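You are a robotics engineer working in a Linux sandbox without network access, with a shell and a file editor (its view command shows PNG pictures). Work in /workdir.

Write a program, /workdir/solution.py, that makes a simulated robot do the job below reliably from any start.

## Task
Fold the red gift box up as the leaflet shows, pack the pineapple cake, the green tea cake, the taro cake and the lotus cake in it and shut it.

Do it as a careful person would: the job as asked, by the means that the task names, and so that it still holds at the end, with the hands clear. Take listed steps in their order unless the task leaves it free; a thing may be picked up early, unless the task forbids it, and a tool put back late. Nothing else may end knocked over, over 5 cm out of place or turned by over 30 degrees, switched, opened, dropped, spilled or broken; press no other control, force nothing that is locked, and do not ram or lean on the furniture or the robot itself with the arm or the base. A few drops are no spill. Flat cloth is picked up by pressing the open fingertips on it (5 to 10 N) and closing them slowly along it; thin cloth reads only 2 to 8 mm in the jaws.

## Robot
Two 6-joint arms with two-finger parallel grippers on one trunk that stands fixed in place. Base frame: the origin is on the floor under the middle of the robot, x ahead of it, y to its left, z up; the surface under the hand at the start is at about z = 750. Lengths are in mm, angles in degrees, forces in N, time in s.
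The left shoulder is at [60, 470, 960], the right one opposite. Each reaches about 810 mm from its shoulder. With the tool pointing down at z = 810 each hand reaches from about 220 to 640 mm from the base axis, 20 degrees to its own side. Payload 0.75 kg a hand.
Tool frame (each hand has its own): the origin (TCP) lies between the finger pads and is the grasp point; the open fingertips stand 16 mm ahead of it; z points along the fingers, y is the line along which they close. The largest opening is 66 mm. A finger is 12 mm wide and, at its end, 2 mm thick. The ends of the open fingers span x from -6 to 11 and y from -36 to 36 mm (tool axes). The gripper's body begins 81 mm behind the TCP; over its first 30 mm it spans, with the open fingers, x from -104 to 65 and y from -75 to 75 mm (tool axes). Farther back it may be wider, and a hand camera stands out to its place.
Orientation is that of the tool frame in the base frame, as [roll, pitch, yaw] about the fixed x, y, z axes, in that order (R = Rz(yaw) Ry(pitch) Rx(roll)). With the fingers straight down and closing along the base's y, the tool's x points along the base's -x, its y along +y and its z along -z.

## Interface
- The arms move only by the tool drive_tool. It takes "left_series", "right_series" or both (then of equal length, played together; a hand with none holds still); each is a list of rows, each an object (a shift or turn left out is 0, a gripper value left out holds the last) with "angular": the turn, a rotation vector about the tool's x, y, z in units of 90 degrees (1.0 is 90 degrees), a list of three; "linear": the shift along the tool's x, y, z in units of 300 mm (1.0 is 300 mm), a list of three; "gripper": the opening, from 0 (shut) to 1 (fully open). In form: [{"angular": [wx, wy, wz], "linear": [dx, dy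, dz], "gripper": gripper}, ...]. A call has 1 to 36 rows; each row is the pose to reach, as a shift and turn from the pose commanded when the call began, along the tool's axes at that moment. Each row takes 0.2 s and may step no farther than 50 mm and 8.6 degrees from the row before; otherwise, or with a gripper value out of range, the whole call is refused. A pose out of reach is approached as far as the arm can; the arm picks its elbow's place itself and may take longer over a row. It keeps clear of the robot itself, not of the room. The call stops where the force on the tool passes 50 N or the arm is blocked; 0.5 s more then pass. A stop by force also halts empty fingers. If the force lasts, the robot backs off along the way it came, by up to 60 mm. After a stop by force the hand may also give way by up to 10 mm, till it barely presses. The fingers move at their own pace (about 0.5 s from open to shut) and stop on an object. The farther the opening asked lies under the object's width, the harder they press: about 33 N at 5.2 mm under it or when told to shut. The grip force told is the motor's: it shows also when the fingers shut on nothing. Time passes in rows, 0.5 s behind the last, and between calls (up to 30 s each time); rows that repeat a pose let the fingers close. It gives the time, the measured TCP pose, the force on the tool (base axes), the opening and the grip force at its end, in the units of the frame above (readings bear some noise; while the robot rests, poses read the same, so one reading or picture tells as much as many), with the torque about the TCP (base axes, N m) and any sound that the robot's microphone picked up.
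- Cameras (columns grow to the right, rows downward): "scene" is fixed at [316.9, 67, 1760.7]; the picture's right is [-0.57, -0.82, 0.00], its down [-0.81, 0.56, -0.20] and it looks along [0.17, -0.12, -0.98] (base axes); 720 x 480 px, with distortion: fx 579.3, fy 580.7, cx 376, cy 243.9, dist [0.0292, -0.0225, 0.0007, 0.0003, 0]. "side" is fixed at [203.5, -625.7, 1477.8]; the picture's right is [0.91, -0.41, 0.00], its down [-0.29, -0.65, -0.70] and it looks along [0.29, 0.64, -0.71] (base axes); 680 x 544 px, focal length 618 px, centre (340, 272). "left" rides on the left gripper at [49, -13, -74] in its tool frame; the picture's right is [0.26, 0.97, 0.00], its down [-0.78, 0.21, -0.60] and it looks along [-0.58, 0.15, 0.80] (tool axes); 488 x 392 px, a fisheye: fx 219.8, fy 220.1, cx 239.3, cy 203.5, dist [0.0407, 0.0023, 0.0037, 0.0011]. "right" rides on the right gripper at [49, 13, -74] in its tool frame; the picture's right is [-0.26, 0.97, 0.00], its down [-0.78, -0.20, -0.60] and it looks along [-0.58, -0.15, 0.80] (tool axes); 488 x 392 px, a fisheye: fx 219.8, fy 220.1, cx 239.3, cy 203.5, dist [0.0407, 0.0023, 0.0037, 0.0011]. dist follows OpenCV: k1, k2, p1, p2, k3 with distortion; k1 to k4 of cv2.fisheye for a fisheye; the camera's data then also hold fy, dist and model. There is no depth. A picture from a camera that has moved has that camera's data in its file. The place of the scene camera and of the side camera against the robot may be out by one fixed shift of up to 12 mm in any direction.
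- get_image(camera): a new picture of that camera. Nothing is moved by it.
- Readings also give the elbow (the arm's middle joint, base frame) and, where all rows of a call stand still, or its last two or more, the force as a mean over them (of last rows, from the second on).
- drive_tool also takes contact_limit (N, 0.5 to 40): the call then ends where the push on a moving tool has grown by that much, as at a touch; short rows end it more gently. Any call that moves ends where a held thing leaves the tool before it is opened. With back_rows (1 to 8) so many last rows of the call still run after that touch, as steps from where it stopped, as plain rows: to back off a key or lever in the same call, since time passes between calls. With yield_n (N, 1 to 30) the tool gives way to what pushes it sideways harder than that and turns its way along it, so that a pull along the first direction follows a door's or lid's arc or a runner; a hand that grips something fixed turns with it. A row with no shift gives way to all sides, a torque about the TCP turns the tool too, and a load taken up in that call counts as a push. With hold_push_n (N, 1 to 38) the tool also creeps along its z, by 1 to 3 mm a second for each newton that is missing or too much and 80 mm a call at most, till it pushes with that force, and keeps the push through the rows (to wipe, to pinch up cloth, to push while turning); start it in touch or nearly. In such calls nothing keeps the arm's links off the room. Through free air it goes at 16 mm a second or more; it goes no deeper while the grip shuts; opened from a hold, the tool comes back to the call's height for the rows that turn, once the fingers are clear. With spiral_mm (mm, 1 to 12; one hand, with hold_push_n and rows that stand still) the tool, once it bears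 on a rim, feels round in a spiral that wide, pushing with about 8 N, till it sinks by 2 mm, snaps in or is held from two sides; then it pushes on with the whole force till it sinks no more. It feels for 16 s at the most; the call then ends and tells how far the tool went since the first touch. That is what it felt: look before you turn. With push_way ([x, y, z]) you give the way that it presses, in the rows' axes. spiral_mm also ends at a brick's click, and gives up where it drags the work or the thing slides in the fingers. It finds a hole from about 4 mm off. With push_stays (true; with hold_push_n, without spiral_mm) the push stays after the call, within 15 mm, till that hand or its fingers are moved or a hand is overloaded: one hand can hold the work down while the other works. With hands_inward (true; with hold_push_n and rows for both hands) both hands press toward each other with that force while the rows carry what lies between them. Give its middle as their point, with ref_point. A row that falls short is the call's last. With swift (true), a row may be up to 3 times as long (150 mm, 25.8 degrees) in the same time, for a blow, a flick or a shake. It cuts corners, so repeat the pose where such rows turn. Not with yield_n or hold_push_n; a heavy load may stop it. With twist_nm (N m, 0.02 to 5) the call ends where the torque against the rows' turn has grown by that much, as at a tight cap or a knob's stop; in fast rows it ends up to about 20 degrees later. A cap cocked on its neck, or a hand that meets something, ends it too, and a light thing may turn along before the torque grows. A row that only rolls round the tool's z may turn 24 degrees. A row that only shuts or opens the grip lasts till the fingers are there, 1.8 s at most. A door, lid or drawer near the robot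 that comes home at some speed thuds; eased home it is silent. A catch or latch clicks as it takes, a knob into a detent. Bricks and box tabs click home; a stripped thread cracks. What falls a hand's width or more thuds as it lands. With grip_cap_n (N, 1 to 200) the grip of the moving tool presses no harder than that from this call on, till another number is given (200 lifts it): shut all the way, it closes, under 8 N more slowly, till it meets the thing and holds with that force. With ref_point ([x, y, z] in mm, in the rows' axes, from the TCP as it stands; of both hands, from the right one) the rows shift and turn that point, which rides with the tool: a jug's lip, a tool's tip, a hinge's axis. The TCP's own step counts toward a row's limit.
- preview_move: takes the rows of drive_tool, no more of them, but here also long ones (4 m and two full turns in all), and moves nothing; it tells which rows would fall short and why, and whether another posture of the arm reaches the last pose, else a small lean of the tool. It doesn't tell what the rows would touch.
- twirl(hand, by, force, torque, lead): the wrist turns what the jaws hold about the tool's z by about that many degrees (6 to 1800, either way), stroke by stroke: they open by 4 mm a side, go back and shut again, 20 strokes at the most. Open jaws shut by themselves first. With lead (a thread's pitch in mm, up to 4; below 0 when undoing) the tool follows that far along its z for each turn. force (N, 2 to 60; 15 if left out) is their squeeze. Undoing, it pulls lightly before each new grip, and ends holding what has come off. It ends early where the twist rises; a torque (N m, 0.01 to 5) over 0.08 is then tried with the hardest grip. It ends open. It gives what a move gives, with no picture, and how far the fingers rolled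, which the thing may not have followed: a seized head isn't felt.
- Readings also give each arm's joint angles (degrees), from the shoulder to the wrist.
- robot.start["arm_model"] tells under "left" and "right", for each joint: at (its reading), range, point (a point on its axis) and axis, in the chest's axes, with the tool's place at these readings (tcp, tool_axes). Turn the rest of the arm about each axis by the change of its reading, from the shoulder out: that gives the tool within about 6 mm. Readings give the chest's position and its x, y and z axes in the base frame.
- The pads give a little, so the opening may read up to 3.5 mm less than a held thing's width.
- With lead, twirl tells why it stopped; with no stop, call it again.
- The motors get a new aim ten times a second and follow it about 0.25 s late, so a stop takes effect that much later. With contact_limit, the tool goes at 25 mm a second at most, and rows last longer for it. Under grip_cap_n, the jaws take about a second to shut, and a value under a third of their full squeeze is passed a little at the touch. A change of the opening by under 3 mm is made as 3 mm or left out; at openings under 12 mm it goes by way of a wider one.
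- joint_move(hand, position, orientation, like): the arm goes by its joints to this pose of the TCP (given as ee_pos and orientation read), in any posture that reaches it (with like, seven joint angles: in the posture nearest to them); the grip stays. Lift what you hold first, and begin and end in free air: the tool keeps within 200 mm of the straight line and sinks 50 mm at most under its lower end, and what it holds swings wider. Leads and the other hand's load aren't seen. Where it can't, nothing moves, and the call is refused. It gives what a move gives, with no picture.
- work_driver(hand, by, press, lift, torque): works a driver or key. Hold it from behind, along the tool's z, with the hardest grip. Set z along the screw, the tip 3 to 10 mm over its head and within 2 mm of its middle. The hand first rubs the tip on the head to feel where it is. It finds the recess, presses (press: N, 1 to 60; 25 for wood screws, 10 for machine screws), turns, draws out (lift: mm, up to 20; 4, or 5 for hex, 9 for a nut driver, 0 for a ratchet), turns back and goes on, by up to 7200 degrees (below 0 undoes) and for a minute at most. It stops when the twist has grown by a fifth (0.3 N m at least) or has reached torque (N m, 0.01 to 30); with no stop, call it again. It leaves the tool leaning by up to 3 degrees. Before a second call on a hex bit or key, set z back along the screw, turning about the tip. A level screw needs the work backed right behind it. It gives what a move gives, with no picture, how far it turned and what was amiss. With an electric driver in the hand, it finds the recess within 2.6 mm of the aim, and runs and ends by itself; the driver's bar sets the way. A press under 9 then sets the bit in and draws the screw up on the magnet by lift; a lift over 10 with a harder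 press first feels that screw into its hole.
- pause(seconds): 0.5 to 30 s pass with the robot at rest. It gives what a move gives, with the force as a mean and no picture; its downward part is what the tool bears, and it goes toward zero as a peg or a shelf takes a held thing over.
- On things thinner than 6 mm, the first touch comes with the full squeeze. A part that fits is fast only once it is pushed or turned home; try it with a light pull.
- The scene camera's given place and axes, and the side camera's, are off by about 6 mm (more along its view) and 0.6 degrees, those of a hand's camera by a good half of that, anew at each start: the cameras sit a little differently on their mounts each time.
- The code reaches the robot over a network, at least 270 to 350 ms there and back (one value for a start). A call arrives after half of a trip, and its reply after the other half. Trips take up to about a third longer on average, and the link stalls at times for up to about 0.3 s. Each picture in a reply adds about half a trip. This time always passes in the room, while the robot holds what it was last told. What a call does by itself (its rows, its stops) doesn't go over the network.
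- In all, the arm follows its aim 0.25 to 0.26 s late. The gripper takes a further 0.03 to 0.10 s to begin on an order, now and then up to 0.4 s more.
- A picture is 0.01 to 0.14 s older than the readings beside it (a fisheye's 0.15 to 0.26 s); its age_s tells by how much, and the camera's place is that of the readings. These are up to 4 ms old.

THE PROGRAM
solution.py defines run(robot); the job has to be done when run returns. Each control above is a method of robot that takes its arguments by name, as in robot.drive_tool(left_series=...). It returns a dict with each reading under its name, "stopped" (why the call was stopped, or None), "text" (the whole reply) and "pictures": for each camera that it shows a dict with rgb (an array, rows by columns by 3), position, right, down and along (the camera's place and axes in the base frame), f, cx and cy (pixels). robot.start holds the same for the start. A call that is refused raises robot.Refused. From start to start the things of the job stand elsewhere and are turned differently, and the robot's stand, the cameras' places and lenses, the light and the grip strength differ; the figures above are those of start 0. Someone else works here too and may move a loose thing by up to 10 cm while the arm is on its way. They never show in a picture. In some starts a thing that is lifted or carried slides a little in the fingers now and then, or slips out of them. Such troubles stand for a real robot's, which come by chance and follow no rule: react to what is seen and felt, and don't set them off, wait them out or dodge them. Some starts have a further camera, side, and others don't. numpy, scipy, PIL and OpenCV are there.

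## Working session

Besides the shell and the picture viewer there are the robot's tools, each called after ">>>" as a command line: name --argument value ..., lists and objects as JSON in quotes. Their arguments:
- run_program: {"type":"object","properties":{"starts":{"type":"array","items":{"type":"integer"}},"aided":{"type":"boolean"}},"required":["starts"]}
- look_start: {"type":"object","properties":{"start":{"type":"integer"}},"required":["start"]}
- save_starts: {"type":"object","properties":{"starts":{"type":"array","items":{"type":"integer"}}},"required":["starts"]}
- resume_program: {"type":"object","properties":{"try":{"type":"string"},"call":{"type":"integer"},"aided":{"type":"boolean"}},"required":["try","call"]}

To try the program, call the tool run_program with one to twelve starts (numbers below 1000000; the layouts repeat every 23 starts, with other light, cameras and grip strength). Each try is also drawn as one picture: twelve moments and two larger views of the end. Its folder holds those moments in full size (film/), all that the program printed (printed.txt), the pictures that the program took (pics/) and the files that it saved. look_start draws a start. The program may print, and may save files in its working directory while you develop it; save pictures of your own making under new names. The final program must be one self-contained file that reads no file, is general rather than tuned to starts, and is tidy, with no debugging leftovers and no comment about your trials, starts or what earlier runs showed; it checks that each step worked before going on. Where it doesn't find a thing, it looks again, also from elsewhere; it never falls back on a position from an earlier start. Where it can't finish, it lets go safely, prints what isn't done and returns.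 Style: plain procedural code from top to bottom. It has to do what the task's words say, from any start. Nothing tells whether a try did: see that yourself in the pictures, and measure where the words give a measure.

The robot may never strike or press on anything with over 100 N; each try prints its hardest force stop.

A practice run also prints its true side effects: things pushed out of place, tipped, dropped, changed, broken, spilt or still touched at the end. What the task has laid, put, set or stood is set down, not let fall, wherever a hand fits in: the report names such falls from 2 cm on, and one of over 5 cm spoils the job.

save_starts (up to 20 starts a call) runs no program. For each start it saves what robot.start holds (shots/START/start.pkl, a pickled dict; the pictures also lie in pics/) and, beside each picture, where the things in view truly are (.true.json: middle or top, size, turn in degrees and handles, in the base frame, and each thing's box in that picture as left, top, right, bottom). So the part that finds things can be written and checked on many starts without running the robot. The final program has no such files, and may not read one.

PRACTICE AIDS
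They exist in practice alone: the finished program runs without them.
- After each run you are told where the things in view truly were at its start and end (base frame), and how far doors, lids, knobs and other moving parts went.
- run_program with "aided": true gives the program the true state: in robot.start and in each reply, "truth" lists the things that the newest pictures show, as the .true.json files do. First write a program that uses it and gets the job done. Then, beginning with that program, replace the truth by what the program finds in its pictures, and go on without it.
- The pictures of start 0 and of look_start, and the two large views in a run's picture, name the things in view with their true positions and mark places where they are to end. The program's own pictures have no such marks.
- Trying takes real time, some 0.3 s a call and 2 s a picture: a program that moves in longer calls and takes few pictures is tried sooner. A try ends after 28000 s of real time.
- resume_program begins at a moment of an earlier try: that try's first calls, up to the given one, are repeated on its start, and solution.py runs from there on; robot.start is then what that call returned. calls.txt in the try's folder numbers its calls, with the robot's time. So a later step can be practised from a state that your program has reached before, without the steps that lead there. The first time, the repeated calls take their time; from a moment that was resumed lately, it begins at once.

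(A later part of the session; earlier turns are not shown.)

>>> run_program --starts '[1030,1040,1041,1042,1043,1044,1045,1046,1047,1048,1049,1050]' --aided true

```text
start 1030: the program ran to its end; ended at 1456 s after 663 calls; force stops 0; side effects: none; picture: runs/168_start1030/film.png
truly, at the start (base frame, mm): red gift box middle [437.0, -1.0, 752.0], turned 57.0 degrees; pineapple cake middle [522.0, 307.0, 761.0], turned 39.0 degrees; red gift box inside top [434.0, 1.0, 753.0], turned 57.0 degrees; green tea cake middle [449.0, 216.0, 761.0], turned -158.0 degrees; taro cake middle [458.0, -402.0, 761.0], turned -172.0 degrees; lotus cake middle [275.0, -227.0, 761.0], turned 37.0 degrees; red gift box right lid wing middle [354.0, 167.0, 752.0], turned to 0.0 degrees (shut 90.0, open 0.0); red gift box lid middle [303.0, 86.0, 752.0], turned to -0.0 degrees (shut 90.0, open 0.0); red gift box tuck flap middle [240.0, 127.0, 752.0], turned to -0.0 degrees (shut 90.0, open 0.0); red gift box back wall middle [369.0, 43.0, 752.0], turned to -0.0 degrees (shut 90.0, open 0.0); red gift box right back ear middle [429.0, 133.0, 752.0], turned to 0.0 degrees (shut 90.0, open 0.0); red gift box left lid wing middle [250.0, 5.0, 752.0], turned to 0.0 degrees (shut 90.0, open 0.0); red gift box left inner wall middle [343.0, -147.0, 752.0], turned to 0.0 degrees (shut 90.0, open 0.0); red gift box left wall top middle [358.0, -122.0, 752.0], turned to 0.0 degrees (shut 90.0, open 0.0); red gift box right outer wall middle [499.0, 96.0, 752.0], turned to -0.0 degrees (shut 90.0, open 0.0); red gift box left back ear middle [312.0, -49.0, 752.0], turned to 0.0 degrees (shut 90.0, open 0.0)
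truly, at the end (base frame, mm): red gift box right wall top middle [420.0, 110.0, 805.0], turned to 93.5 degrees (shut 90.0, open 0.0); red gift box left wall top middle [426.0, -61.0, 805.0], turned to 93.5 degrees (shut 90.0, open 0.0); red gift box right outer wall middle [420.0, 113.0, 779.0], turned to 89.5 degrees (shut 90.0, open 0.0); red gift box right lid wing middle [420.0, 102.0, 783.0], turned to 88.8 degrees (shut 90.0, open 0.0); red gift box left outer wall middle [426.0, -64.0, 779.0], turned to 89.5 degrees (shut 90.0, open 0.0); red gift box right inner wall middle [420.0, 106.0, 778.0], turned to 85.7 degrees (shut 90.0, open 0.0); red gift box left lid wing middle [425.0, -53.0, 783.0], turned to 88.8 degrees (shut 90.0, open 0.0); red gift box left inner wall middle [426.0, -57.0, 778.0], turned to 85.7 degrees (shut 90.0, open 0.0); red gift box lid middle [423.0, 24.0, 803.0], turned to 91.5 degrees (shut 90.0, open 0.0); red gift box back wall middle [370.0, 23.0, 779.0], turned to 91.0 degrees (shut 90.0, open 0.0); red gift box front wall middle [477.0, 26.0, 778.0], turned to 89.4 degrees (shut 90.0, open 0.0); leaflet middle [770.0, -132.0, 883.0], turned -103.0 degrees
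truly, parts that move: red gift box right lid wing turns from 90 (shut) to 0 (open) degrees: 0 at the start, 0 to 97.2 on the way, 88.8 at the end; red gift box lid turns from 90 (shut) to 0 (open) degrees: -0 at the start, -89.6 to 91.5 on the way, 91.5 at the end; red gift box tuck flap turns from 90 (shut) to 0 (open) degrees: -0 at the start, -1.5 to 101.4 on the way, 88 at the end; red gift box back wall turns from 90 (shut) to 0 (open) degrees: -0 at the start, -1.6 to 150.6 on the way, 91 at the end; red gift box right back ear turns from 90 (shut) to 0 (open) degrees: 0 at the start, -39.1 to 165.9 on the way, 89.5 at the end; red gift box left lid wing turns from 90 (shut) to 0 (open) degrees: 0 at the start, 0 to 98.9 on the way, 88.8 at the end; red gift box left inner wall turns from 90 (shut) to 0 (open) degrees: 0 at the start, -1 to 107.3 on the way, 85.7 at the end; red gift box left wall top turns from 90 (shut) to 0 (open) degrees: 0 at the start, -1.5 to 98.8 on the way, 93.5 at the end

start 1040: the program ran to its end; ended at 1335 s after 643 calls; force stops 0; side effects: none; picture: runs/168_start1040/film.png
truly, at the start (base frame, mm): red gift box middle [327.0, 13.0, 754.0], turned -96.0 degrees; pineapple cake middle [473.0, 276.0, 763.0], turned 3.0 degrees; red gift box inside top [331.0, 13.0, 755.0], turned -96.0 degrees; green tea cake middle [386.0, 324.0, 763.0], turned -165.0 degrees; taro cake middle [287.0, -253.0, 763.0], turned 47.0 degrees; lotus cake middle [537.0, -143.0, 763.0], turned 50.0 degrees; red gift box right outer wall middle [316.0, -101.0, 754.0], turned to -0.0 degrees (shut 90.0, open 0.0); red gift box right wall top middle [313.0, -131.0, 754.0], turned to 0.0 degrees (shut 90.0, open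 0.0); red gift box right inner wall middle [310.0, -160.0, 754.0], turned to 0.0 degrees (shut 90.0, open 0.0); red gift box right back ear middle [395.0, -102.0, 754.0], turned to 0.0 degrees (shut 90.0, open 0.0); red gift box right front ear middle [237.0, -87.0, 754.0], turned to -0.0 degrees (shut 90.0, open 0.0); red gift box left wall top middle [341.0, 157.0, 754.0], turned to 0.0 degrees (shut 90.0, open 0.0); red gift box left outer wall middle [338.0, 128.0, 754.0], turned to -0.0 degrees (shut 90.0, open 0.0); red gift box left inner wall middle [344.0, 187.0, 754.0], turned to 0.0 degrees (shut 90.0, open 0.0); red gift box left front ear middle [259.0, 129.0, 754.0], turned to -0.0 degrees (shut 90.0, open 0.0); red gift box back wall middle [407.0, 5.0, 754.0], turned to -0.0 degrees (shut 90.0, open 0.0)
truly, at the end (base frame, mm): red gift box right wall top middle [426.0, 110.0, 807.0], turned to 93.0 degrees (shut 90.0, open 0.0); red gift box left wall top middle [427.0, -61.0, 807.0], turned to 93.4 degrees (shut 90.0, open 0.0); red gift box right outer wall middle [426.0, 113.0, 781.0], turned to 89.5 degrees (shut 90.0, open 0.0); red gift box right lid wing middle [426.0, 102.0, 785.0], turned to 88.8 degrees (shut 90.0, open 0.0); red gift box right inner wall middle [426.0, 106.0, 781.0], turned to 86.3 degrees (shut 90.0, open 0.0); red gift box left outer wall middle [427.0, -64.0, 781.0], turned to 89.5 degrees (shut 90.0, open 0.0); red gift box left lid wing middle [427.0, -53.0, 785.0], turned to 88.8 degrees (shut 90.0, open 0.0); red gift box left inner wall middle [427.0, -57.0, 780.0], turned to 85.8 degrees (shut 90.0, open 0.0); red gift box lid middle [426.0, 25.0, 805.0], turned to 91.5 degrees (shut 90.0, open 0.0); red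 gift box back wall middle [373.0, 24.0, 781.0], turned to 91.1 degrees (shut 90.0, open 0.0); red gift box front wall middle [481.0, 25.0, 780.0], turned to 89.3 degrees (shut 90.0, open 0.0); leaflet middle [789.0, -43.0, 885.0], turned -87.0 degrees
truly, parts that move: red gift box right outer wall turns from 90 (shut) to 0 (open) degrees: -0 at the start, -0 to 90.6 on the way, 89.5 at the end; red gift box right wall top turns from 90 (shut) to 0 (open) degrees: 0 at the start, -3.6 to 94.8 on the way, 93 at the end; red gift box right inner wall turns from 90 (shut) to 0 (open) degrees: 0 at the start, -0.5 to 129.7 on the way, 86.3 at the end; red gift box right back ear turns from 90 (shut) to 0 (open) degrees: 0 at the start, -36.1 to 165.4 on the way, 89.5 at the end; red gift box right front ear turns from 90 (shut) to 0 (open) degrees: -0 at the start, -74.5 to 154 on the way, 89.5 at the end; red gift box left wall top turns from 90 (shut) to 0 (open) degrees: 0 at the start, -2.5 to 95 on the way, 93.4 at the end; red gift box left outer wall turns from 90 (shut) to 0 (open) degrees: -0 at the start, -0.2 to 90.6 on the way, 89.5 at the end; red gift box left inner wall turns from 90 (shut) to 0 (open) degrees: 0 at the start, -0.2 to 130.9 on the way, 85.8 at the end

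start 1041: the program ran to its end; ended at 1208 s after 607 calls; force stops 0; side effects: cake pineapple broken; cake lotus broken; picture: runs/168_start1041/film.png
truly, at the start (base frame, mm): red gift box middle [400.0, -163.0, 755.0], turned -56.0 degrees; pineapple cake middle [513.0, 206.0, 764.0], turned 11.0 degrees; red gift box inside top [403.0, -161.0, 756.0], turned -56.0 degrees; green tea cake middle [588.0, 127.0, 764.0], turned -1.0 degrees; taro cake middle [369.0, -386.0, 764.0], turned -53.0 degrees; lotus cake middle [606.0, -351.0, 764.0], turned 29.0 degrees; red gift box left inner wall middle [302.0, -19.0, 755.0], turned to 0.0 degrees (shut 90.0, open 0.0); red gift box left wall top middle [318.0, -43.0, 755.0], turned to 0.0 degrees (shut 90.0, open 0.0); red gift box left back ear middle [404.0, -29.0, 755.0], turned to 0.0 degrees (shut 90.0, open 0.0); red gift box left outer wall middle [335.0, -68.0, 755.0], turned to -0.0 degrees (shut 90.0, open 0.0); red gift box left lid wing middle [479.0, 6.0, 755.0], turned to 0.0 degrees (shut 90.0, open 0.0); red gift box front wall middle [333.0, -208.0, 755.0], turned to 0.0 degrees (shut 90.0, open 0.0); red gift box left front ear middle [273.0, -118.0, 755.0], turned to -0.0 degrees (shut 90.0, open 0.0); red gift box right front ear middle [395.0, -297.0, 755.0], turned to -0.0 degrees (shut 90.0, open 0.0); red gift box right outer wall middle [464.0, -258.0, 755.0], turned to -0.0 degrees (shut 90.0, open 0.0); red gift box back wall middle [466.0, -118.0, 755.0], turned to -0.0 degrees (shut 90.0, open 0.0)
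truly, at the end (base frame, mm): red gift box right wall top middle [408.0, 115.0, 808.0], turned to 93.5 degrees (shut 90.0, open 0.0); red gift box left wall top middle [420.0, -55.0, 808.0], turned to 93.5 degrees (shut 90.0, open 0.0); red gift box right outer wall middle [408.0, 118.0, 782.0], turned to 89.5 degrees (shut 90.0, open 0.0); red gift box right lid wing middle [409.0, 107.0, 786.0], turned to 88.8 degrees (shut 90.0, open 0.0); red gift box right inner wall middle [409.0, 111.0, 782.0], turned to 85.7 degrees (shut 90.0, open 0.0); red gift box left outer wall middle [420.0, -58.0, 782.0], turned to 89.5 degrees (shut 90.0, open 0.0); red gift box left lid wing middle [419.0, -47.0, 786.0], turned to 88.8 degrees (shut 90.0, open 0.0); red gift box left inner wall middle [419.0, -51.0, 782.0], turned to 85.7 degrees (shut 90.0, open 0.0); red gift box lid middle [413.0, 30.0, 806.0], turned to 91.3 degrees (shut 90.0, open 0.0); red gift box back wall middle [361.0, 26.0, 782.0], turned to 91.2 degrees (shut 90.0, open 0.0); red gift box front wall middle [468.0, 33.0, 781.0], turned to 89.3 degrees (shut 90.0, open 0.0); leaflet middle [810.0, -169.0, 886.0], turned -95.0 degrees
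truly, parts that move: red gift box left inner wall turns from 90 (shut) to 0 (open) degrees: 0 at the start, -0.1 to 116.3 on the way, 85.7 at the end; red gift box left wall top turns from 90 (shut) to 0 (open) degrees: 0 at the start, -2.8 to 95.1 on the way, 93.5 at the end; red gift box left back ear turns from 90 (shut) to 0 (open) degrees: 0 at the start, -32.8 to 163.2 on the way, 89.5 at the end; red gift box left outer wall turns from 90 (shut) to 0 (open) degrees: -0 at the start, -0 to 90.5 on the way, 89.5 at the end; red gift box left lid wing turns from 90 (shut) to 0 (open) degrees: 0 at the start, 0 to 93.2 on the way, 88.8 at the end; red gift box front wall turns from 90 (shut) to 0 (open) degrees: 0 at the start, 0 to 149.6 on the way, 89.3 at the end; red gift box left front ear turns from 90 (shut) to 0 (open) degrees: -0 at the start, -35 to 154.4 on the way, 89.5 at the end; red gift box right front ear turns from 90 (shut) to 0 (open) degrees: -0 at the start, -35 to 154.6 on the way, 89.5 at the end

start 1042: the program ran to its end; ended at 1233 s after 574 calls; force stops 0; side effects: none; picture: runs/168_start1042/film.png
truly, at the start (base frame, mm): red gift box middle [411.0, 58.0, 753.0], turned -169.0 degrees; pineapple cake middle [373.0, 391.0, 762.0], turned -165.0 degrees; red gift box inside top [411.0, 54.0, 754.0], turned -169.0 degrees; green tea cake middle [296.0, 235.0, 762.0], turned 136.0 degrees; taro cake middle [631.0, -230.0, 762.0], turned 41.0 degrees; lotus cake middle [378.0, -290.0, 762.0], turned -42.0 degrees; red gift box lid middle [440.0, -99.0, 753.0], turned to -0.0 degrees (shut 90.0, open 0.0); red gift box right lid wing middle [346.0, -118.0, 753.0], turned to 0.0 degrees (shut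 90.0, open 0.0); red gift box tuck flap middle [454.0, -173.0, 753.0], turned to -0.0 degrees (shut 90.0, open 0.0); red gift box back wall middle [425.0, -21.0, 753.0], turned to -0.0 degrees (shut 90.0, open 0.0); red gift box right back ear middle [319.0, -40.0, 753.0], turned to 0.0 degrees (shut 90.0, open 0.0); red gift box left lid wing middle [535.0, -82.0, 753.0], turned to 0.0 degrees (shut 90.0, open 0.0); red gift box front wall middle [396.0, 137.0, 753.0], turned to 0.0 degrees (shut 90.0, open 0.0); red gift box right front ear middle [289.0, 116.0, 753.0], turned to -0.0 degrees (shut 90.0, open 0.0); red gift box left back ear middle [532.0, 0.0, 753.0], turned to 0.0 degrees (shut 90.0, open 0.0); red gift box right outer wall middle [297.0, 37.0, 753.0], turned to -0.0 degrees (shut 90.0, open 0.0)
truly, at the end (base frame, mm): red gift box left wall top middle [423.0, -59.0, 805.0], turned to 93.4 degrees (shut 90.0, open 0.0); red gift box right wall top middle [425.0, 111.0, 805.0], turned to 93.4 degrees (shut 90.0, open 0.0); red gift box left outer wall middle [423.0, -63.0, 779.0], turned to 89.5 degrees (shut 90.0, open 0.0); red gift box left lid wing middle [423.0, -52.0, 784.0], turned to 88.8 degrees (shut 90.0, open 0.0); red gift box left inner wall middle [423.0, -56.0, 779.0], turned to 85.8 degrees (shut 90.0, open 0.0); red gift box right outer wall middle [425.0, 114.0, 779.0], turned to 89.5 degrees (shut 90.0, open 0.0); red gift box right lid wing middle [424.0, 103.0, 784.0], turned to 88.8 degrees (shut 90.0, open 0.0); red gift box right inner wall middle [425.0, 107.0, 779.0], turned to 85.8 degrees (shut 90.0, open 0.0); red gift box lid middle [423.0, 26.0, 803.0], turned to 91.5 degrees (shut 90.0, open 0.0); red gift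 box back wall middle [370.0, 26.0, 779.0], turned to 91.0 degrees (shut 90.0, open 0.0); red gift box front wall middle [478.0, 25.0, 779.0], turned to 89.4 degrees (shut 90.0, open 0.0)
truly, parts that move: red gift box lid turns from 90 (shut) to 0 (open) degrees: -0 at the start, -98.7 to 91.5 on the way, 91.5 at the end; red gift box right lid wing turns from 90 (shut) to 0 (open) degrees: 0 at the start, -0.3 to 93.9 on the way, 88.8 at the end; red gift box tuck flap turns from 90 (shut) to 0 (open) degrees: -0 at the start, -1.1 to 115.6 on the way, 88 at the end; red gift box back wall turns from 90 (shut) to 0 (open) degrees: -0 at the start, -0 to 160.6 on the way, 91 at the end; red gift box right back ear turns from 90 (shut) to 0 (open) degrees: 0 at the start, -35.6 to 162.7 on the way, 89.5 at the end; red gift box left lid wing turns from 90 (shut) to 0 (open) degrees: 0 at the start, 0 to 92.8 on the way, 88.8 at the end; red gift box front wall turns from 90 (shut) to 0 (open) degrees: 0 at the start, 0 to 154 on the way, 89.4 at the end; red gift box right front ear turns from 90 (shut) to 0 (open) degrees: -0 at the start, -52.9 to 156.3 on the way, 89.5 at the end

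start 1043: the program ran to its end; ended at 1432 s after 688 calls; force stops 0; side effects: cake taro broken; picture: runs/168_start1043/film.png
truly, at the start (base frame, mm): red gift box middle [376.0, -95.0, 750.0], turned -3.0 degrees; pineapple cake middle [340.0, 262.0, 760.0], turned 91.0 degrees; red gift box inside top [376.0, -91.0, 752.0], turned -3.0 degrees; green tea cake middle [547.0, 113.0, 760.0], turned 47.0 degrees; taro cake middle [385.0, -346.0, 760.0], turned -118.0 degrees; lotus cake middle [495.0, -254.0, 760.0], turned 103.0 degrees; red gift box front wall middle [373.0, -176.0, 750.0], turned to 0.0 degrees (shut 90.0, open 0.0); red gift box lid middle [383.0, 64.0, 750.0], turned to -0.0 degrees (shut 90.0, open 0.0); red gift box tuck flap middle [386.0, 139.0, 750.0], turned to -0.0 degrees (shut 90.0, open 0.0); red gift box left lid wing middle [287.0, 69.0, 750.0], turned to 0.0 degrees (shut 90.0, open 0.0); red gift box right front ear middle [481.0, -179.0, 750.0], turned to -0.0 degrees (shut 90.0, open 0.0); red gift box back wall middle [380.0, -15.0, 750.0], turned to -0.0 degrees (shut 90.0, open 0.0); red gift box left front ear middle [264.0, -170.0, 750.0], turned to -0.0 degrees (shut 90.0, open 0.0); red gift box left back ear middle [271.0, -12.0, 750.0], turned to 0.0 degrees (shut 90.0, open 0.0); red gift box right lid wing middle [479.0, 61.0, 750.0], turned to 0.0 degrees (shut 90.0, open 0.0); red gift box right back ear middle [488.0, -21.0, 750.0], turned to 0.0 degrees (shut 90.0, open 0.0)
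truly, at the end (base frame, mm): red gift box middle [416.0, 32.0, 750.0], turned 93.0 degrees; red gift box right lid wing middle [412.0, 110.0, 822.0], turned to 87.5 degrees (shut 90.0, open 0.0); red gift box right wall top middle [411.0, 117.0, 803.0], turned to 92.9 degrees (shut 90.0, open 0.0); red gift box right outer wall middle [411.0, 121.0, 777.0], turned to 89.5 degrees (shut 90.0, open 0.0); red gift box tuck flap middle [467.0, 35.0, 867.0], turned to 42.2 degrees (shut 90.0, open 0.0); red gift box left lid wing middle [421.0, -45.0, 822.0], turned to 87.5 degrees (shut 90.0, open 0.0); red gift box left wall top middle [421.0, -53.0, 803.0], turned to 93.6 degrees (shut 90.0, open 0.0); red gift box lid middle [404.0, 32.0, 836.0], turned to 50.0 degrees (shut 90.0, open 0.0); leaflet middle [723.0, -156.0, 881.0], turned -107.0 degrees; red gift box left outer wall middle [421.0, -56.0, 777.0], turned to 89.5 degrees (shut 90.0, open 0.0)
truly, parts that move: red gift box front wall turns from 90 (shut) to 0 (open) degrees: 0 at the start, 0 to 152 on the way, 90.8 at the end; red gift box lid turns from 90 (shut) to 0 (open) degrees: -0 at the start, -98.3 to 86.6 on the way, 50 at the end; red gift box tuck flap turns from 90 (shut) to 0 (open) degrees: -0 at the start, -1.2 to 98.1 on the way, 42.2 at the end; red gift box left lid wing turns from 90 (shut) to 0 (open) degrees: 0 at the start, 0 to 94.7 on the way, 87.5 at the end; red gift box right front ear turns from 90 (shut) to 0 (open) degrees: -0 at the start, -43.6 to 155.1 on the way, 89.4 at the end; red gift box back wall turns from 90 (shut) to 0 (open) degrees: -0 at the start, -1.5 to 159.1 on the way, 91.2 at the end; red gift box left front ear turns from 90 (shut) to 0 (open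) degrees: -0 at the start, -43.6 to 153.3 on the way, 89.5 at the end; red gift box left back ear turns from 90 (shut) to 0 (open) degrees: 0 at the start, -32.7 to 161.9 on the way, 89.5 at the end

start 1044: the program ran to its end; ended at 1453 s after 686 calls; force stops 0; side effects: none; picture: runs/168_start1044/film.png
truly, at the start (base frame, mm): red gift box middle [341.0, 117.0, 742.0], turned -70.0 degrees; pineapple cake middle [498.0, 358.0, 751.0], turned 29.0 degrees; red gift box inside top [345.0, 119.0, 743.0], turned -70.0 degrees; green tea cake middle [398.0, 380.0, 751.0], turned 122.0 degrees; taro cake middle [307.0, -188.0, 751.0], turned 107.0 degrees; lotus cake middle [450.0, -161.0, 751.0], turned 150.0 degrees; red gift box right wall top middle [391.0, -19.0, 742.0], turned to 0.0 degrees (shut 90.0, open 0.0); red gift box right inner wall middle [401.0, -46.0, 742.0], turned to 0.0 degrees (shut 90.0, open 0.0); red gift box right front ear middle [304.0, -12.0, 742.0], turned to -0.0 degrees (shut 90.0, open 0.0); red gift box right outer wall middle [381.0, 9.0, 742.0], turned to -0.0 degrees (shut 90.0, open 0.0); red gift box right back ear middle [453.0, 43.0, 742.0], turned to 0.0 degrees (shut 90.0, open 0.0); red gift box left inner wall middle [281.0, 281.0, 742.0], turned to 0.0 degrees (shut 90.0, open 0.0); red gift box left back ear middle [378.0, 246.0, 742.0], turned to 0.0 degrees (shut 90.0, open 0.0); red gift box front wall middle [266.0, 89.0, 742.0], turned to 0.0 degrees (shut 90.0, open 0.0); red gift box left wall top middle [291.0, 253.0, 742.0], turned to 0.0 degrees (shut 90.0, open 0.0); red gift box left outer wall middle [301.0, 225.0, 742.0], turned to -0.0 degrees (shut 90.0, open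 0.0)
truly, at the end (base frame, mm): red gift box left wall top middle [423.0, -60.0, 795.0], turned to 93.2 degrees (shut 90.0, open 0.0); red gift box right wall top middle [426.0, 110.0, 795.0], turned to 93.0 degrees (shut 90.0, open 0.0); red gift box left outer wall middle [423.0, -64.0, 768.0], turned to 89.5 degrees (shut 90.0, open 0.0); red gift box left lid wing middle [423.0, -53.0, 773.0], turned to 88.8 degrees (shut 90.0, open 0.0); red gift box right outer wall middle [426.0, 113.0, 768.0], turned to 89.5 degrees (shut 90.0, open 0.0); red gift box right lid wing middle [425.0, 102.0, 773.0], turned to 88.8 degrees (shut 90.0, open 0.0); red gift box left inner wall middle [423.0, -57.0, 768.0], turned to 86.0 degrees (shut 90.0, open 0.0); red gift box right inner wall middle [425.0, 106.0, 768.0], turned to 86.2 degrees (shut 90.0, open 0.0); red gift box lid middle [424.0, 25.0, 792.0], turned to 91.5 degrees (shut 90.0, open 0.0); red gift box back wall middle [371.0, 26.0, 768.0], turned to 91.0 degrees (shut 90.0, open 0.0); red gift box front wall middle [479.0, 24.0, 768.0], turned to 89.4 degrees (shut 90.0, open 0.0); leaflet middle [724.0, 224.0, 873.0], turned -74.0 degrees
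truly, parts that move: red gift box right wall top turns from 90 (shut) to 0 (open) degrees: 0 at the start, -7.3 to 95 on the way, 93 at the end; red gift box right inner wall turns from 90 (shut) to 0 (open) degrees: 0 at the start, -0.1 to 132.6 on the way, 86.2 at the end; red gift box right front ear turns from 90 (shut) to 0 (open) degrees: -0 at the start, -49.1 to 155.8 on the way, 89.5 at the end; red gift box right outer wall turns from 90 (shut) to 0 (open) degrees: -0 at the start, -0 to 90.6 on the way, 89.5 at the end; red gift box right back ear turns from 90 (shut) to 0 (open) degrees: 0 at the start, -72.6 to 164 on the way, 89.5 at the end; red gift box left inner wall turns from 90 (shut) to 0 (open) degrees: 0 at the start, -0.7 to 133.2 on the way, 86 at the end; red gift box left back ear turns from 90 (shut) to 0 (open) degrees: 0 at the start, -35.1 to 159 on the way, 89.5 at the end; red gift box front wall turns from 90 (shut) to 0 (open) degrees: 0 at the start, 0 to 153.7 on the way, 89.4 at the end

start 1045: the program ran to its end; ended at 1203 s after 583 calls; force stops 0; side effects: none; picture: runs/168_start1045/film.png
truly, at the start (base frame, mm): red gift box middle [355.0, -42.0, 751.0], turned -85.0 degrees; pineapple cake middle [434.0, 206.0, 761.0], turned -139.0 degrees; red gift box inside top [359.0, -42.0, 753.0], turned -85.0 degrees; green tea cake middle [305.0, 324.0, 761.0], turned 130.0 degrees; taro cake middle [466.0, -296.0, 761.0], turned -160.0 degrees; lotus cake middle [537.0, -450.0, 761.0], turned -170.0 degrees; red gift box right wall top middle [367.0, -187.0, 751.0], turned to 0.0 degrees (shut 90.0, open 0.0); red gift box right outer wall middle [364.0, -157.0, 751.0], turned to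 -0.0 degrees (shut 90.0, open 0.0); red gift box right inner wall middle [369.0, -216.0, 751.0], turned to 0.0 degrees (shut 90.0, open 0.0); red gift box right back ear middle [443.0, -144.0, 751.0], turned to 0.0 degrees (shut 90.0, open 0.0); red gift box right front ear middle [285.0, -157.0, 751.0], turned to -0.0 degrees (shut 90.0, open 0.0); red gift box left outer wall middle [346.0, 72.0, 751.0], turned to -0.0 degrees (shut 90.0, open 0.0); red gift box left wall top middle [344.0, 102.0, 751.0], turned to 0.0 degrees (shut 90.0, open 0.0); red gift box left inner wall middle [341.0, 131.0, 751.0], turned to 0.0 degrees (shut 90.0, open 0.0); red gift box left front ear middle [268.0, 59.0, 751.0], turned to -0.0 degrees (shut 90.0, open 0.0); red gift box left back ear middle [426.0, 72.0, 751.0], turned to 0.0 degrees (shut 90.0, open 0.0)
truly, at the end (base frame, mm): red gift box right wall top middle [419.0, 107.0, 804.0], turned to 93.1 degrees (shut 90.0, open 0.0); red gift box left wall top middle [415.0, -63.0, 804.0], turned to 93.6 degrees (shut 90.0, open 0.0); red gift box right outer wall middle [419.0, 110.0, 778.0], turned to 89.5 degrees (shut 90.0, open 0.0); red gift box right lid wing middle [418.0, 99.0, 783.0], turned to 88.8 degrees (shut 90.0, open 0.0); red gift box right inner wall middle [419.0, 103.0, 778.0], turned to 86.1 degrees (shut 90.0, open 0.0); red gift box left outer wall middle [415.0, -67.0, 778.0], turned to 89.5 degrees (shut 90.0, open 0.0); red gift box left lid wing middle [415.0, -56.0, 783.0], turned to 88.8 degrees (shut 90.0, open 0.0); red gift box left inner wall middle [415.0, -60.0, 778.0], turned to 85.6 degrees (shut 90.0, open 0.0); red gift box lid middle [416.0, 22.0, 802.0], turned to 91.5 degrees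 (shut 90.0, open 0.0); red gift box back wall middle [364.0, 23.0, 778.0], turned to 91.0 degrees (shut 90.0, open 0.0); red gift box front wall middle [471.0, 21.0, 778.0], turned to 89.4 degrees (shut 90.0, open 0.0); leaflet middle [819.0, -93.0, 883.0], turned -96.0 degrees
truly, parts that move: red gift box right wall top turns from 90 (shut) to 0 (open) degrees: 0 at the start, -0.1 to 94.7 on the way, 93.1 at the end; red gift box right outer wall turns from 90 (shut) to 0 (open) degrees: -0 at the start, -0.1 to 90.5 on the way, 89.5 at the end; red gift box right inner wall turns from 90 (shut) to 0 (open) degrees: 0 at the start, -0.1 to 120.2 on the way, 86.1 at the end; red gift box right back ear turns from 90 (shut) to 0 (open) degrees: 0 at the start, -74.3 to 166.3 on the way, 89.5 at the end; red gift box right front ear turns from 90 (shut) to 0 (open) degrees: -0 at the start, -68.9 to 153.1 on the way, 89.5 at the end; red gift box left outer wall turns from 90 (shut) to 0 (open) degrees: -0 at the start, -0 to 90.5 on the way, 89.5 at the end; red gift box left wall top turns from 90 (shut) to 0 (open) degrees: 0 at the start, -1.4 to 97.7 on the way, 93.6 at the end; red gift box left inner wall turns from 90 (shut) to 0 (open) degrees: 0 at the start, -0.5 to 107.5 on the way, 85.6 at the end

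start 1046: the program ran to its end; ended at 1611 s after 770 calls; force stops 0; side effects: none; picture: runs/168_start1046/film.png
truly, at the start (base frame, mm): red gift box middle [436.0, 163.0, 747.0], turned 92.0 degrees; pineapple cake middle [311.0, 386.0, 757.0], turned 55.0 degrees; red gift box inside top [432.0, 163.0, 749.0], turned 92.0 degrees; green tea cake middle [538.0, 401.0, 757.0], turned 78.0 degrees; taro cake middle [335.0, -302.0, 757.0], turned -180.0 degrees; lotus cake middle [493.0, -225.0, 757.0], turned -133.0 degrees; red gift box left inner wall middle [442.0, -11.0, 747.0], turned to 0.0 degrees (shut 90.0, open 0.0); red gift box left back ear middle [361.0, 52.0, 747.0], turned to 0.0 degrees (shut 90.0, open 0.0); red gift box left wall top middle [441.0, 18.0, 747.0], turned to 0.0 degrees (shut 90.0, open 0.0); red gift box left lid wing middle [279.0, 61.0, 747.0], turned to 0.0 degrees (shut 90.0, open 0.0); red gift box left outer wall middle [440.0, 48.0, 747.0], turned to -0.0 degrees (shut 90.0, open 0.0); red gift box right back ear middle [353.0, 269.0, 747.0], turned to 0.0 degrees (shut 90.0, open 0.0); red gift box right lid wing middle [272.0, 253.0, 747.0], turned to 0.0 degrees (shut 90.0, open 0.0); red gift box back wall middle [355.0, 160.0, 747.0], turned to -0.0 degrees (shut 90.0, open 0.0); red gift box right outer wall middle [432.0, 278.0, 747.0], turned to -0.0 degrees (shut 90.0, open 0.0); red gift box lid middle [276.0, 157.0, 747.0], turned to -0.0 degrees (shut 90.0, open 0.0)
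truly, at the end (base frame, mm): red gift box right wall top middle [417.0, 110.0, 800.0], turned to 93.3 degrees (shut 90.0, open 0.0); red gift box left wall top middle [417.0, -60.0, 800.0], turned to 93.2 degrees (shut 90.0, open 0.0); red gift box right outer wall middle [417.0, 113.0, 774.0], turned to 89.5 degrees (shut 90.0, open 0.0); red gift box right lid wing middle [417.0, 102.0, 779.0], turned to 88.8 degrees (shut 90.0, open 0.0); red gift box right inner wall middle [417.0, 106.0, 774.0], turned to 85.9 degrees (shut 90.0, open 0.0); red gift box left outer wall middle [417.0, -64.0, 774.0], turned to 89.5 degrees (shut 90.0, open 0.0); red gift box left lid wing middle [417.0, -53.0, 779.0], turned to 88.8 degrees (shut 90.0, open 0.0); red gift box left inner wall middle [417.0, -57.0, 774.0], turned to 86.0 degrees (shut 90.0, open 0.0); red gift box lid middle [417.0, 25.0, 798.0], turned to 91.5 degrees (shut 90.0, open 0.0); red gift box back wall middle [364.0, 25.0, 774.0], turned to 91.0 degrees (shut 90.0, open 0.0); red gift box front wall middle [472.0, 25.0, 774.0], turned to 89.4 degrees (shut 90.0, open 0.0); leaflet middle [787.0, 55.0, 878.0], turned -82.0 degrees
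truly, parts that move: red gift box left inner wall turns from 90 (shut) to 0 (open) degrees: 0 at the start, 0 to 137.3 on the way, 86 at the end; red gift box left back ear turns from 90 (shut) to 0 (open) degrees: 0 at the start, -52.8 to 161.3 on the way, 89.5 at the end; red gift box left wall top turns from 90 (shut) to 0 (open) degrees: 0 at the start, -2.4 to 95.1 on the way, 93.2 at the end; red gift box left lid wing turns from 90 (shut) to 0 (open) degrees: 0 at the start, 0 to 97.6 on the way, 88.8 at the end; red gift box left outer wall turns from 90 (shut) to 0 (open) degrees: -0 at the start, -0.1 to 90.6 on the way, 89.5 at the end; red gift box right back ear turns from 90 (shut) to 0 (open) degrees: 0 at the start, -34 to 161.7 on the way, 89.5 at the end; red gift box right lid wing turns from 90 (shut) to 0 (open) degrees: 0 at the start, -0.8 to 97.4 on the way, 88.8 at the end; red gift box back wall turns from 90 (shut) to 0 (open) degrees: -0 at the start, -1.7 to 155 on the way, 91 at the end

start 1047: the program ran to its end; ended at 1495 s after 729 calls; force stops 0; side effects: none; picture: runs/168_start1047/film.png
truly, at the start (base frame, mm): red gift box middle [402.0, 71.0, 747.0], turned -165.0 degrees; pineapple cake middle [416.0, 259.0, 757.0], turned -19.0 degrees; red gift box inside top [403.0, 67.0, 749.0], turned -165.0 degrees; green tea cake middle [322.0, 255.0, 757.0], turned -136.0 degrees; taro cake middle [494.0, -397.0, 757.0], turned 37.0 degrees; lotus cake middle [283.0, -105.0, 757.0], turned 113.0 degrees; red gift box right lid wing middle [351.0, -109.0, 747.0], turned to 0.0 degrees (shut 90.0, open 0.0); red gift box front wall middle [381.0, 149.0, 747.0], turned to 0.0 degrees (shut 90.0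, open 0.0); red gift box right back ear middle [318.0, -34.0, 747.0], turned to 0.0 degrees (shut 90.0, open 0.0); red gift box lid middle [444.0, -83.0, 747.0], turned to -0.0 degrees (shut 90.0, open 0.0); red gift box right front ear middle [276.0, 119.0, 747.0], turned to -0.0 degrees (shut 90.0, open 0.0); red gift box tuck flap middle [464.0, -155.0, 747.0], turned to -0.0 degrees (shut 90.0, open 0.0); red gift box left front ear middle [485.0, 176.0, 747.0], turned to -0.0 degrees (shut 90.0, open 0.0); red gift box back wall middle [423.0, -7.0, 747.0], turned to -0.0 degrees (shut 90.0, open 0.0); red gift box right outer wall middle [291.0, 41.0, 747.0], turned to -0.0 degrees (shut 90.0, open 0.0); red gift box right wall top middle [262.0, 33.0, 747.0], turned to 0.0 degrees (shut 90.0, open 0.0)
truly, at the end (base frame, mm): red gift box middle [423.0, 29.0, 747.0], turned 91.0 degrees; taro cake middle [448.0, -4.0, 760.0], turned 92.0 degrees; red gift box right lid wing middle [423.0, 107.0, 819.0], turned to 87.5 degrees (shut 90.0, open 0.0); red gift box right wall top middle [422.0, 114.0, 800.0], turned to 92.8 degrees (shut 90.0, open 0.0); red gift box right outer wall middle [422.0, 118.0, 774.0], turned to 89.5 degrees (shut 90.0, open 0.0); red gift box tuck flap middle [475.0, 30.0, 865.0], turned to 39.1 degrees (shut 90.0, open 0.0); red gift box left lid wing middle [426.0, -49.0, 819.0], turned to 87.6 degrees (shut 90.0, open 0.0); red gift box left wall top middle [425.0, -56.0, 800.0], turned to 92.6 degrees (shut 90.0, open 0.0); red gift box lid middle [411.0, 29.0, 833.0], turned to 50.2 degrees (shut 90.0, open 0.0)
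truly, parts that move: red gift box right lid wing turns from 90 (shut) to 0 (open) degrees: 0 at the start, 0 to 96.8 on the way, 87.5 at the end; red gift box front wall turns from 90 (shut) to 0 (open) degrees: 0 at the start, 0 to 151.1 on the way, 90.7 at the end; red gift box right back ear turns from 90 (shut) to 0 (open) degrees: 0 at the start, -33.4 to 166.5 on the way, 89.5 at the end; red gift box lid turns from 90 (shut) to 0 (open) degrees: -0 at the start, -98.3 to 87 on the way, 50.2 at the end; red gift box right front ear turns from 90 (shut) to 0 (open) degrees: -0 at the start, -40.4 to 155.1 on the way, 89.4 at the end; red gift box tuck flap turns from 90 (shut) to 0 (open) degrees: -0 at the start, -1.5 to 92.9 on the way, 39.1 at the end; red gift box left front ear turns from 90 (shut) to 0 (open) degrees: -0 at the start, -40.4 to 152.8 on the way, 89.5 at the end; red gift box back wall turns from 90 (shut) to 0 (open) degrees: -0 at the start, -0 to 159.6 on the way, 91.1 at the end

start 1048: the program ran to its end; ended at 1225 s after 568 calls; force stops 0; side effects: none; picture: runs/168_start1048/film.png
truly, at the start (base frame, mm): red gift box middle [399.0, -41.0, 743.0], turned 28.0 degrees; pineapple cake middle [561.0, 215.0, 753.0], turned -177.0 degrees; red gift box inside top [397.0, -38.0, 745.0], turned 28.0 degrees; green tea cake middle [367.0, 319.0, 753.0], turned -52.0 degrees; taro cake middle [366.0, -259.0, 753.0], turned -147.0 degrees; lotus cake middle [503.0, -405.0, 753.0], turned -41.0 degrees; red gift box lid middle [326.0, 100.0, 743.0], turned to -0.0 degrees (shut 90.0, open 0.0); red gift box back wall middle [362.0, 30.0, 743.0], turned to -0.0 degrees (shut 90.0, open 0.0); red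 gift box tuck flap middle [291.0, 167.0, 743.0], turned to -0.0 degrees (shut 90.0, open 0.0); red gift box right lid wing middle [410.0, 146.0, 743.0], turned to 0.0 degrees (shut 90.0, open 0.0); red gift box left lid wing middle [240.0, 57.0, 743.0], turned to 0.0 degrees (shut 90.0, open 0.0); red gift box right back ear middle [459.0, 79.0, 743.0], turned to 0.0 degrees (shut 90.0, open 0.0); red gift box left front ear middle [340.0, -161.0, 743.0], turned to -0.0 degrees (shut 90.0, open 0.0); red gift box left outer wall middle [297.0, -94.0, 743.0], turned to -0.0 degrees (shut 90.0, open 0.0); red gift box left back ear middle [267.0, -21.0, 743.0], turned to 0.0 degrees (shut 90.0, open 0.0); red gift box left wall top middle [271.0, -108.0, 743.0], turned to 0.0 degrees (shut 90.0, open 0.0)
truly, at the end (base frame, mm): red gift box left wall top middle [421.0, -61.0, 796.0], turned to 93.3 degrees (shut 90.0, open 0.0); red gift box right wall top middle [415.0, 110.0, 796.0], turned to 92.9 degrees (shut 90.0, open 0.0); red gift box left outer wall middle [422.0, -64.0, 770.0], turned to 89.5 degrees (shut 90.0, open 0.0); red gift box left lid wing middle [421.0, -53.0, 775.0], turned to 88.8 degrees (shut 90.0, open 0.0); red gift box right outer wall middle [415.0, 113.0, 770.0], turned to 89.5 degrees (shut 90.0, open 0.0); red gift box left inner wall middle [421.0, -57.0, 770.0], turned to 85.9 degrees (shut 90.0, open 0.0); red gift box right lid wing middle [415.0, 102.0, 775.0], turned to 88.8 degrees (shut 90.0, open 0.0); red gift box right inner wall middle [416.0, 106.0, 770.0], turned to 86.4 degrees (shut 90.0, open 0.0); red gift box lid middle [418.0, 24.0, 794.0], turned to 91.4 degrees (shut 90.0, open 0.0); red gift box back wall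 middle [365.0, 23.0, 770.0], turned to 91.2 degrees (shut 90.0, open 0.0); red gift box front wall middle [473.0, 26.0, 769.0], turned to 89.3 degrees (shut 90.0, open 0.0); leaflet middle [793.0, -58.0, 874.0], turned -79.0 degrees
truly, parts that move: red gift box lid turns from 90 (shut) to 0 (open) degrees: -0 at the start, -97.4 to 91.5 on the way, 91.4 at the end; red gift box back wall turns from 90 (shut) to 0 (open) degrees: -0 at the start, -0 to 159.9 on the way, 91.2 at the end; red gift box tuck flap turns from 90 (shut) to 0 (open) degrees: -0 at the start, -0.5 to 114.9 on the way, 88.1 at the end; red gift box right lid wing turns from 90 (shut) to 0 (open) degrees: 0 at the start, 0 to 95.4 on the way, 88.8 at the end; red gift box left lid wing turns from 90 (shut) to 0 (open) degrees: 0 at the start, 0 to 92.2 on the way, 88.8 at the end; red gift box right back ear turns from 90 (shut) to 0 (open) degrees: 0 at the start, -69 to 165.1 on the way, 89.5 at the end; red gift box left front ear turns from 90 (shut) to 0 (open) degrees: -0 at the start, -41.5 to 153.5 on the way, 89.5 at the end; red gift box left outer wall turns from 90 (shut) to 0 (open) degrees: -0 at the start, -0 to 90.5 on the way, 89.5 at the end

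start 1049: the program ran to its end; ended at 1462 s after 678 calls; force stops 0; side effects: none; picture: runs/168_start1049/film.png
truly, at the start (base frame, mm): red gift box middle [379.0, -52.0, 752.0], turned -49.0 degrees; pineapple cake middle [355.0, 192.0, 761.0], turned 87.0 degrees; red gift box inside top [382.0, -49.0, 753.0], turned -49.0 degrees; green tea cake middle [555.0, 318.0, 761.0], turned -67.0 degrees; taro cake middle [440.0, -352.0, 761.0], turned -4.0 degrees; lotus cake middle [358.0, -408.0, 761.0], turned 105.0 degrees; red gift box left back ear middle [369.0, 82.0, 752.0], turned to 0.0 degrees (shut 90.0, open 0.0); red gift box left outer wall middle [305.0, 36.0, 752.0], turned to -0.0 degrees (shut 90.0, open 0.0); red gift box left wall top middle [285.0, 59.0, 752.0], turned to 0.0 degrees (shut 90.0, open 0.0); red gift box left inner wall middle [266.0, 81.0, 752.0], turned to 0.0 degrees (shut 90.0, open 0.0); red gift box left lid wing middle [439.0, 126.0, 752.0], turned to 0.0 degrees (shut 90.0, open 0.0); red gift box back wall middle [441.0, 1.0, 752.0], turned to -0.0 degrees (shut 90.0, open 0.0); red gift box left front ear middle [249.0, -21.0, 752.0], turned to -0.0 degrees (shut 90.0, open 0.0); red gift box lid middle [501.0, 52.0, 752.0], turned to -0.0 degrees (shut 90.0, open 0.0); red gift box front wall middle [318.0, -104.0, 752.0], turned to 0.0 degrees (shut 90.0, open 0.0); red gift box right front ear middle [390.0, -185.0, 752.0], turned to -0.0 degrees (shut 90.0, open 0.0)
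truly, at the end (base frame, mm): red gift box middle [417.0, 33.0, 752.0], turned 94.0 degrees; green tea cake middle [443.0, 68.0, 764.0], turned -86.0 degrees; lotus cake middle [446.0, 4.0, 764.0], turned 94.0 degrees; red gift box right lid wing middle [411.0, 110.0, 825.0], turned to 87.5 degrees (shut 90.0, open 0.0); red gift box right wall top middle [411.0, 118.0, 805.0], turned to 93.2 degrees (shut 90.0, open 0.0); red gift box right outer wall middle [410.0, 121.0, 779.0], turned to 89.5 degrees (shut 90.0, open 0.0); red gift box tuck flap middle [467.0, 36.0, 871.0], turned to 43.7 degrees (shut 90.0, open 0.0); red gift box left lid wing middle [422.0, -45.0, 825.0], turned to 87.5 degrees (shut 90.0, open 0.0); red gift box lid middle [404.0, 32.0, 839.0], turned to 49.0 degrees (shut 90.0, open 0.0); red gift box left wall top middle [423.0, -52.0, 805.0], turned to 93.4 degrees (shut 90.0, open 0.0); red gift box left outer wall middle [423.0, -56.0, 779.0], turned to 89.5 degrees (shut 90.0, open 0.0)
truly, parts that move: red gift box left back ear turns from 90 (shut) to 0 (open) degrees: 0 at the start, -34.7 to 160.6 on the way, 89.5 at the end; red gift box left outer wall turns from 90 (shut) to 0 (open) degrees: -0 at the start, -0 to 90.5 on the way, 89.5 at the end; red gift box left wall top turns from 90 (shut) to 0 (open) degrees: 0 at the start, -0.1 to 95.1 on the way, 93.4 at the end; red gift box left inner wall turns from 90 (shut) to 0 (open) degrees: 0 at the start, -0.2 to 108.8 on the way, 85.8 at the end; red gift box left lid wing turns from 90 (shut) to 0 (open) degrees: 0 at the start, 0 to 91.4 on the way, 87.5 at the end; red gift box back wall turns from 90 (shut) to 0 (open) degrees: -0 at the start, -0 to 160.1 on the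 way, 91 at the end; red gift box left front ear turns from 90 (shut) to 0 (open) degrees: -0 at the start, -53.1 to 155.1 on the way, 89.5 at the end; red gift box lid turns from 90 (shut) to 0 (open) degrees: -0 at the start, -99.3 to 86.8 on the way, 49 at the end

start 1050: the program ran to its end; ended at 1209 s after 572 calls; force stops 0; side effects: none; picture: runs/168_start1050/film.png
truly, at the start (base frame, mm): red gift box middle [284.0, -51.0, 746.0], turned -125.0 degrees; pineapple cake middle [546.0, 19.0, 755.0], turned 162.0 degrees; red gift box inside top [287.0, -54.0, 747.0], turned -125.0 degrees; green tea cake middle [319.0, 355.0, 755.0], turned -17.0 degrees; taro cake middle [531.0, -360.0, 755.0], turned 35.0 degrees; lotus cake middle [359.0, -400.0, 755.0], turned 155.0 degrees; red gift box left wall top middle [368.0, 67.0, 746.0], turned to 0.0 degrees (shut 90.0, open 0.0); red gift box left outer wall middle [351.0, 42.0, 746.0], turned to -0.0 degrees (shut 90.0, open 0.0); red gift box left inner wall middle [385.0, 91.0, 746.0], turned to 0.0 degrees (shut 90.0, open 0.0); red gift box left front ear middle [282.0, 83.0, 746.0], turned to -0.0 degrees (shut 90.0, open 0.0); red gift box left back ear middle [411.0, -9.0, 746.0], turned to 0.0 degrees (shut 90.0, open 0.0); red gift box right lid wing middle [359.0, -223.0, 746.0], turned to 0.0 degrees (shut 90.0, open 0.0); red gift box right back ear middle [286.0, -186.0, 746.0], turned to 0.0 degrees (shut 90.0, open 0.0); red gift box lid middle [414.0, -144.0, 746.0], turned to -0.0 degrees (shut 90.0, open 0.0); red gift box front wall middle [219.0, -5.0, 746.0], turned to 0.0 degrees (shut 90.0, open 0.0); red gift box back wall middle [350.0, -98.0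, 746.0], turned to -0.0 degrees (shut 90.0, open 0.0)
truly, at the end (base frame, mm): red gift box left wall top middle [421.0, -65.0, 799.0], turned to 93.6 degrees (shut 90.0, open 0.0); red gift box right wall top middle [422.0, 105.0, 799.0], turned to 93.1 degrees (shut 90.0, open 0.0); red gift box left outer wall middle [421.0, -68.0, 773.0], turned to 89.5 degrees (shut 90.0, open 0.0); red gift box right outer wall middle [422.0, 109.0, 773.0], turned to 89.5 degrees (shut 90.0, open 0.0); red gift box left lid wing middle [421.0, -57.0, 777.0], turned to 88.8 degrees (shut 90.0, open 0.0); red gift box right lid wing middle [422.0, 98.0, 777.0], turned to 88.8 degrees (shut 90.0, open 0.0); red gift box left inner wall middle [421.0, -61.0, 773.0], turned to 85.6 degrees (shut 90.0, open 0.0); red gift box right inner wall middle [422.0, 102.0, 773.0], turned to 86.1 degrees (shut 90.0, open 0.0); red gift box lid middle [421.0, 20.0, 797.0], turned to 91.5 degrees (shut 90.0, open 0.0); red gift box back wall middle [368.0, 21.0, 773.0], turned to 91.1 degrees (shut 90.0, open 0.0); red gift box front wall middle [476.0, 20.0, 772.0], turned to 89.4 degrees (shut 90.0, open 0.0); leaflet middle [721.0, -157.0, 877.0], turned -85.0 degrees
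truly, parts that move: red gift box left wall top turns from 90 (shut) to 0 (open) degrees: 0 at the start, -0.1 to 97.9 on the way, 93.6 at the end; red gift box left outer wall turns from 90 (shut) to 0 (open) degrees: -0 at the start, -0.1 to 90.5 on the way, 89.5 at the end; red gift box left inner wall turns from 90 (shut) to 0 (open) degrees: 0 at the start, 0 to 115.4 on the way, 85.6 at the end; red gift box left front ear turns from 90 (shut) to 0 (open) degrees: -0 at the start, -49.4 to 153.8 on the way, 89.5 at the end; red gift box left back ear turns from 90 (shut) to 0 (open) degrees: 0 at the start, -72.3 to 161.5 on the way, 89.5 at the end; red gift box right lid wing turns from 90 (shut) to 0 (open) degrees: 0 at the start, 0 to 99.4 on the way, 88.8 at the end; red gift box right back ear turns from 90 (shut) to 0 (open) degrees: 0 at the start, -34.6 to 167.1 on the way, 89.5 at the end; red gift box lid turns from 90 (shut) to 0 (open) degrees: -0 at the start, -98.7 to 91.5 on the way, 91.5 at the end
```

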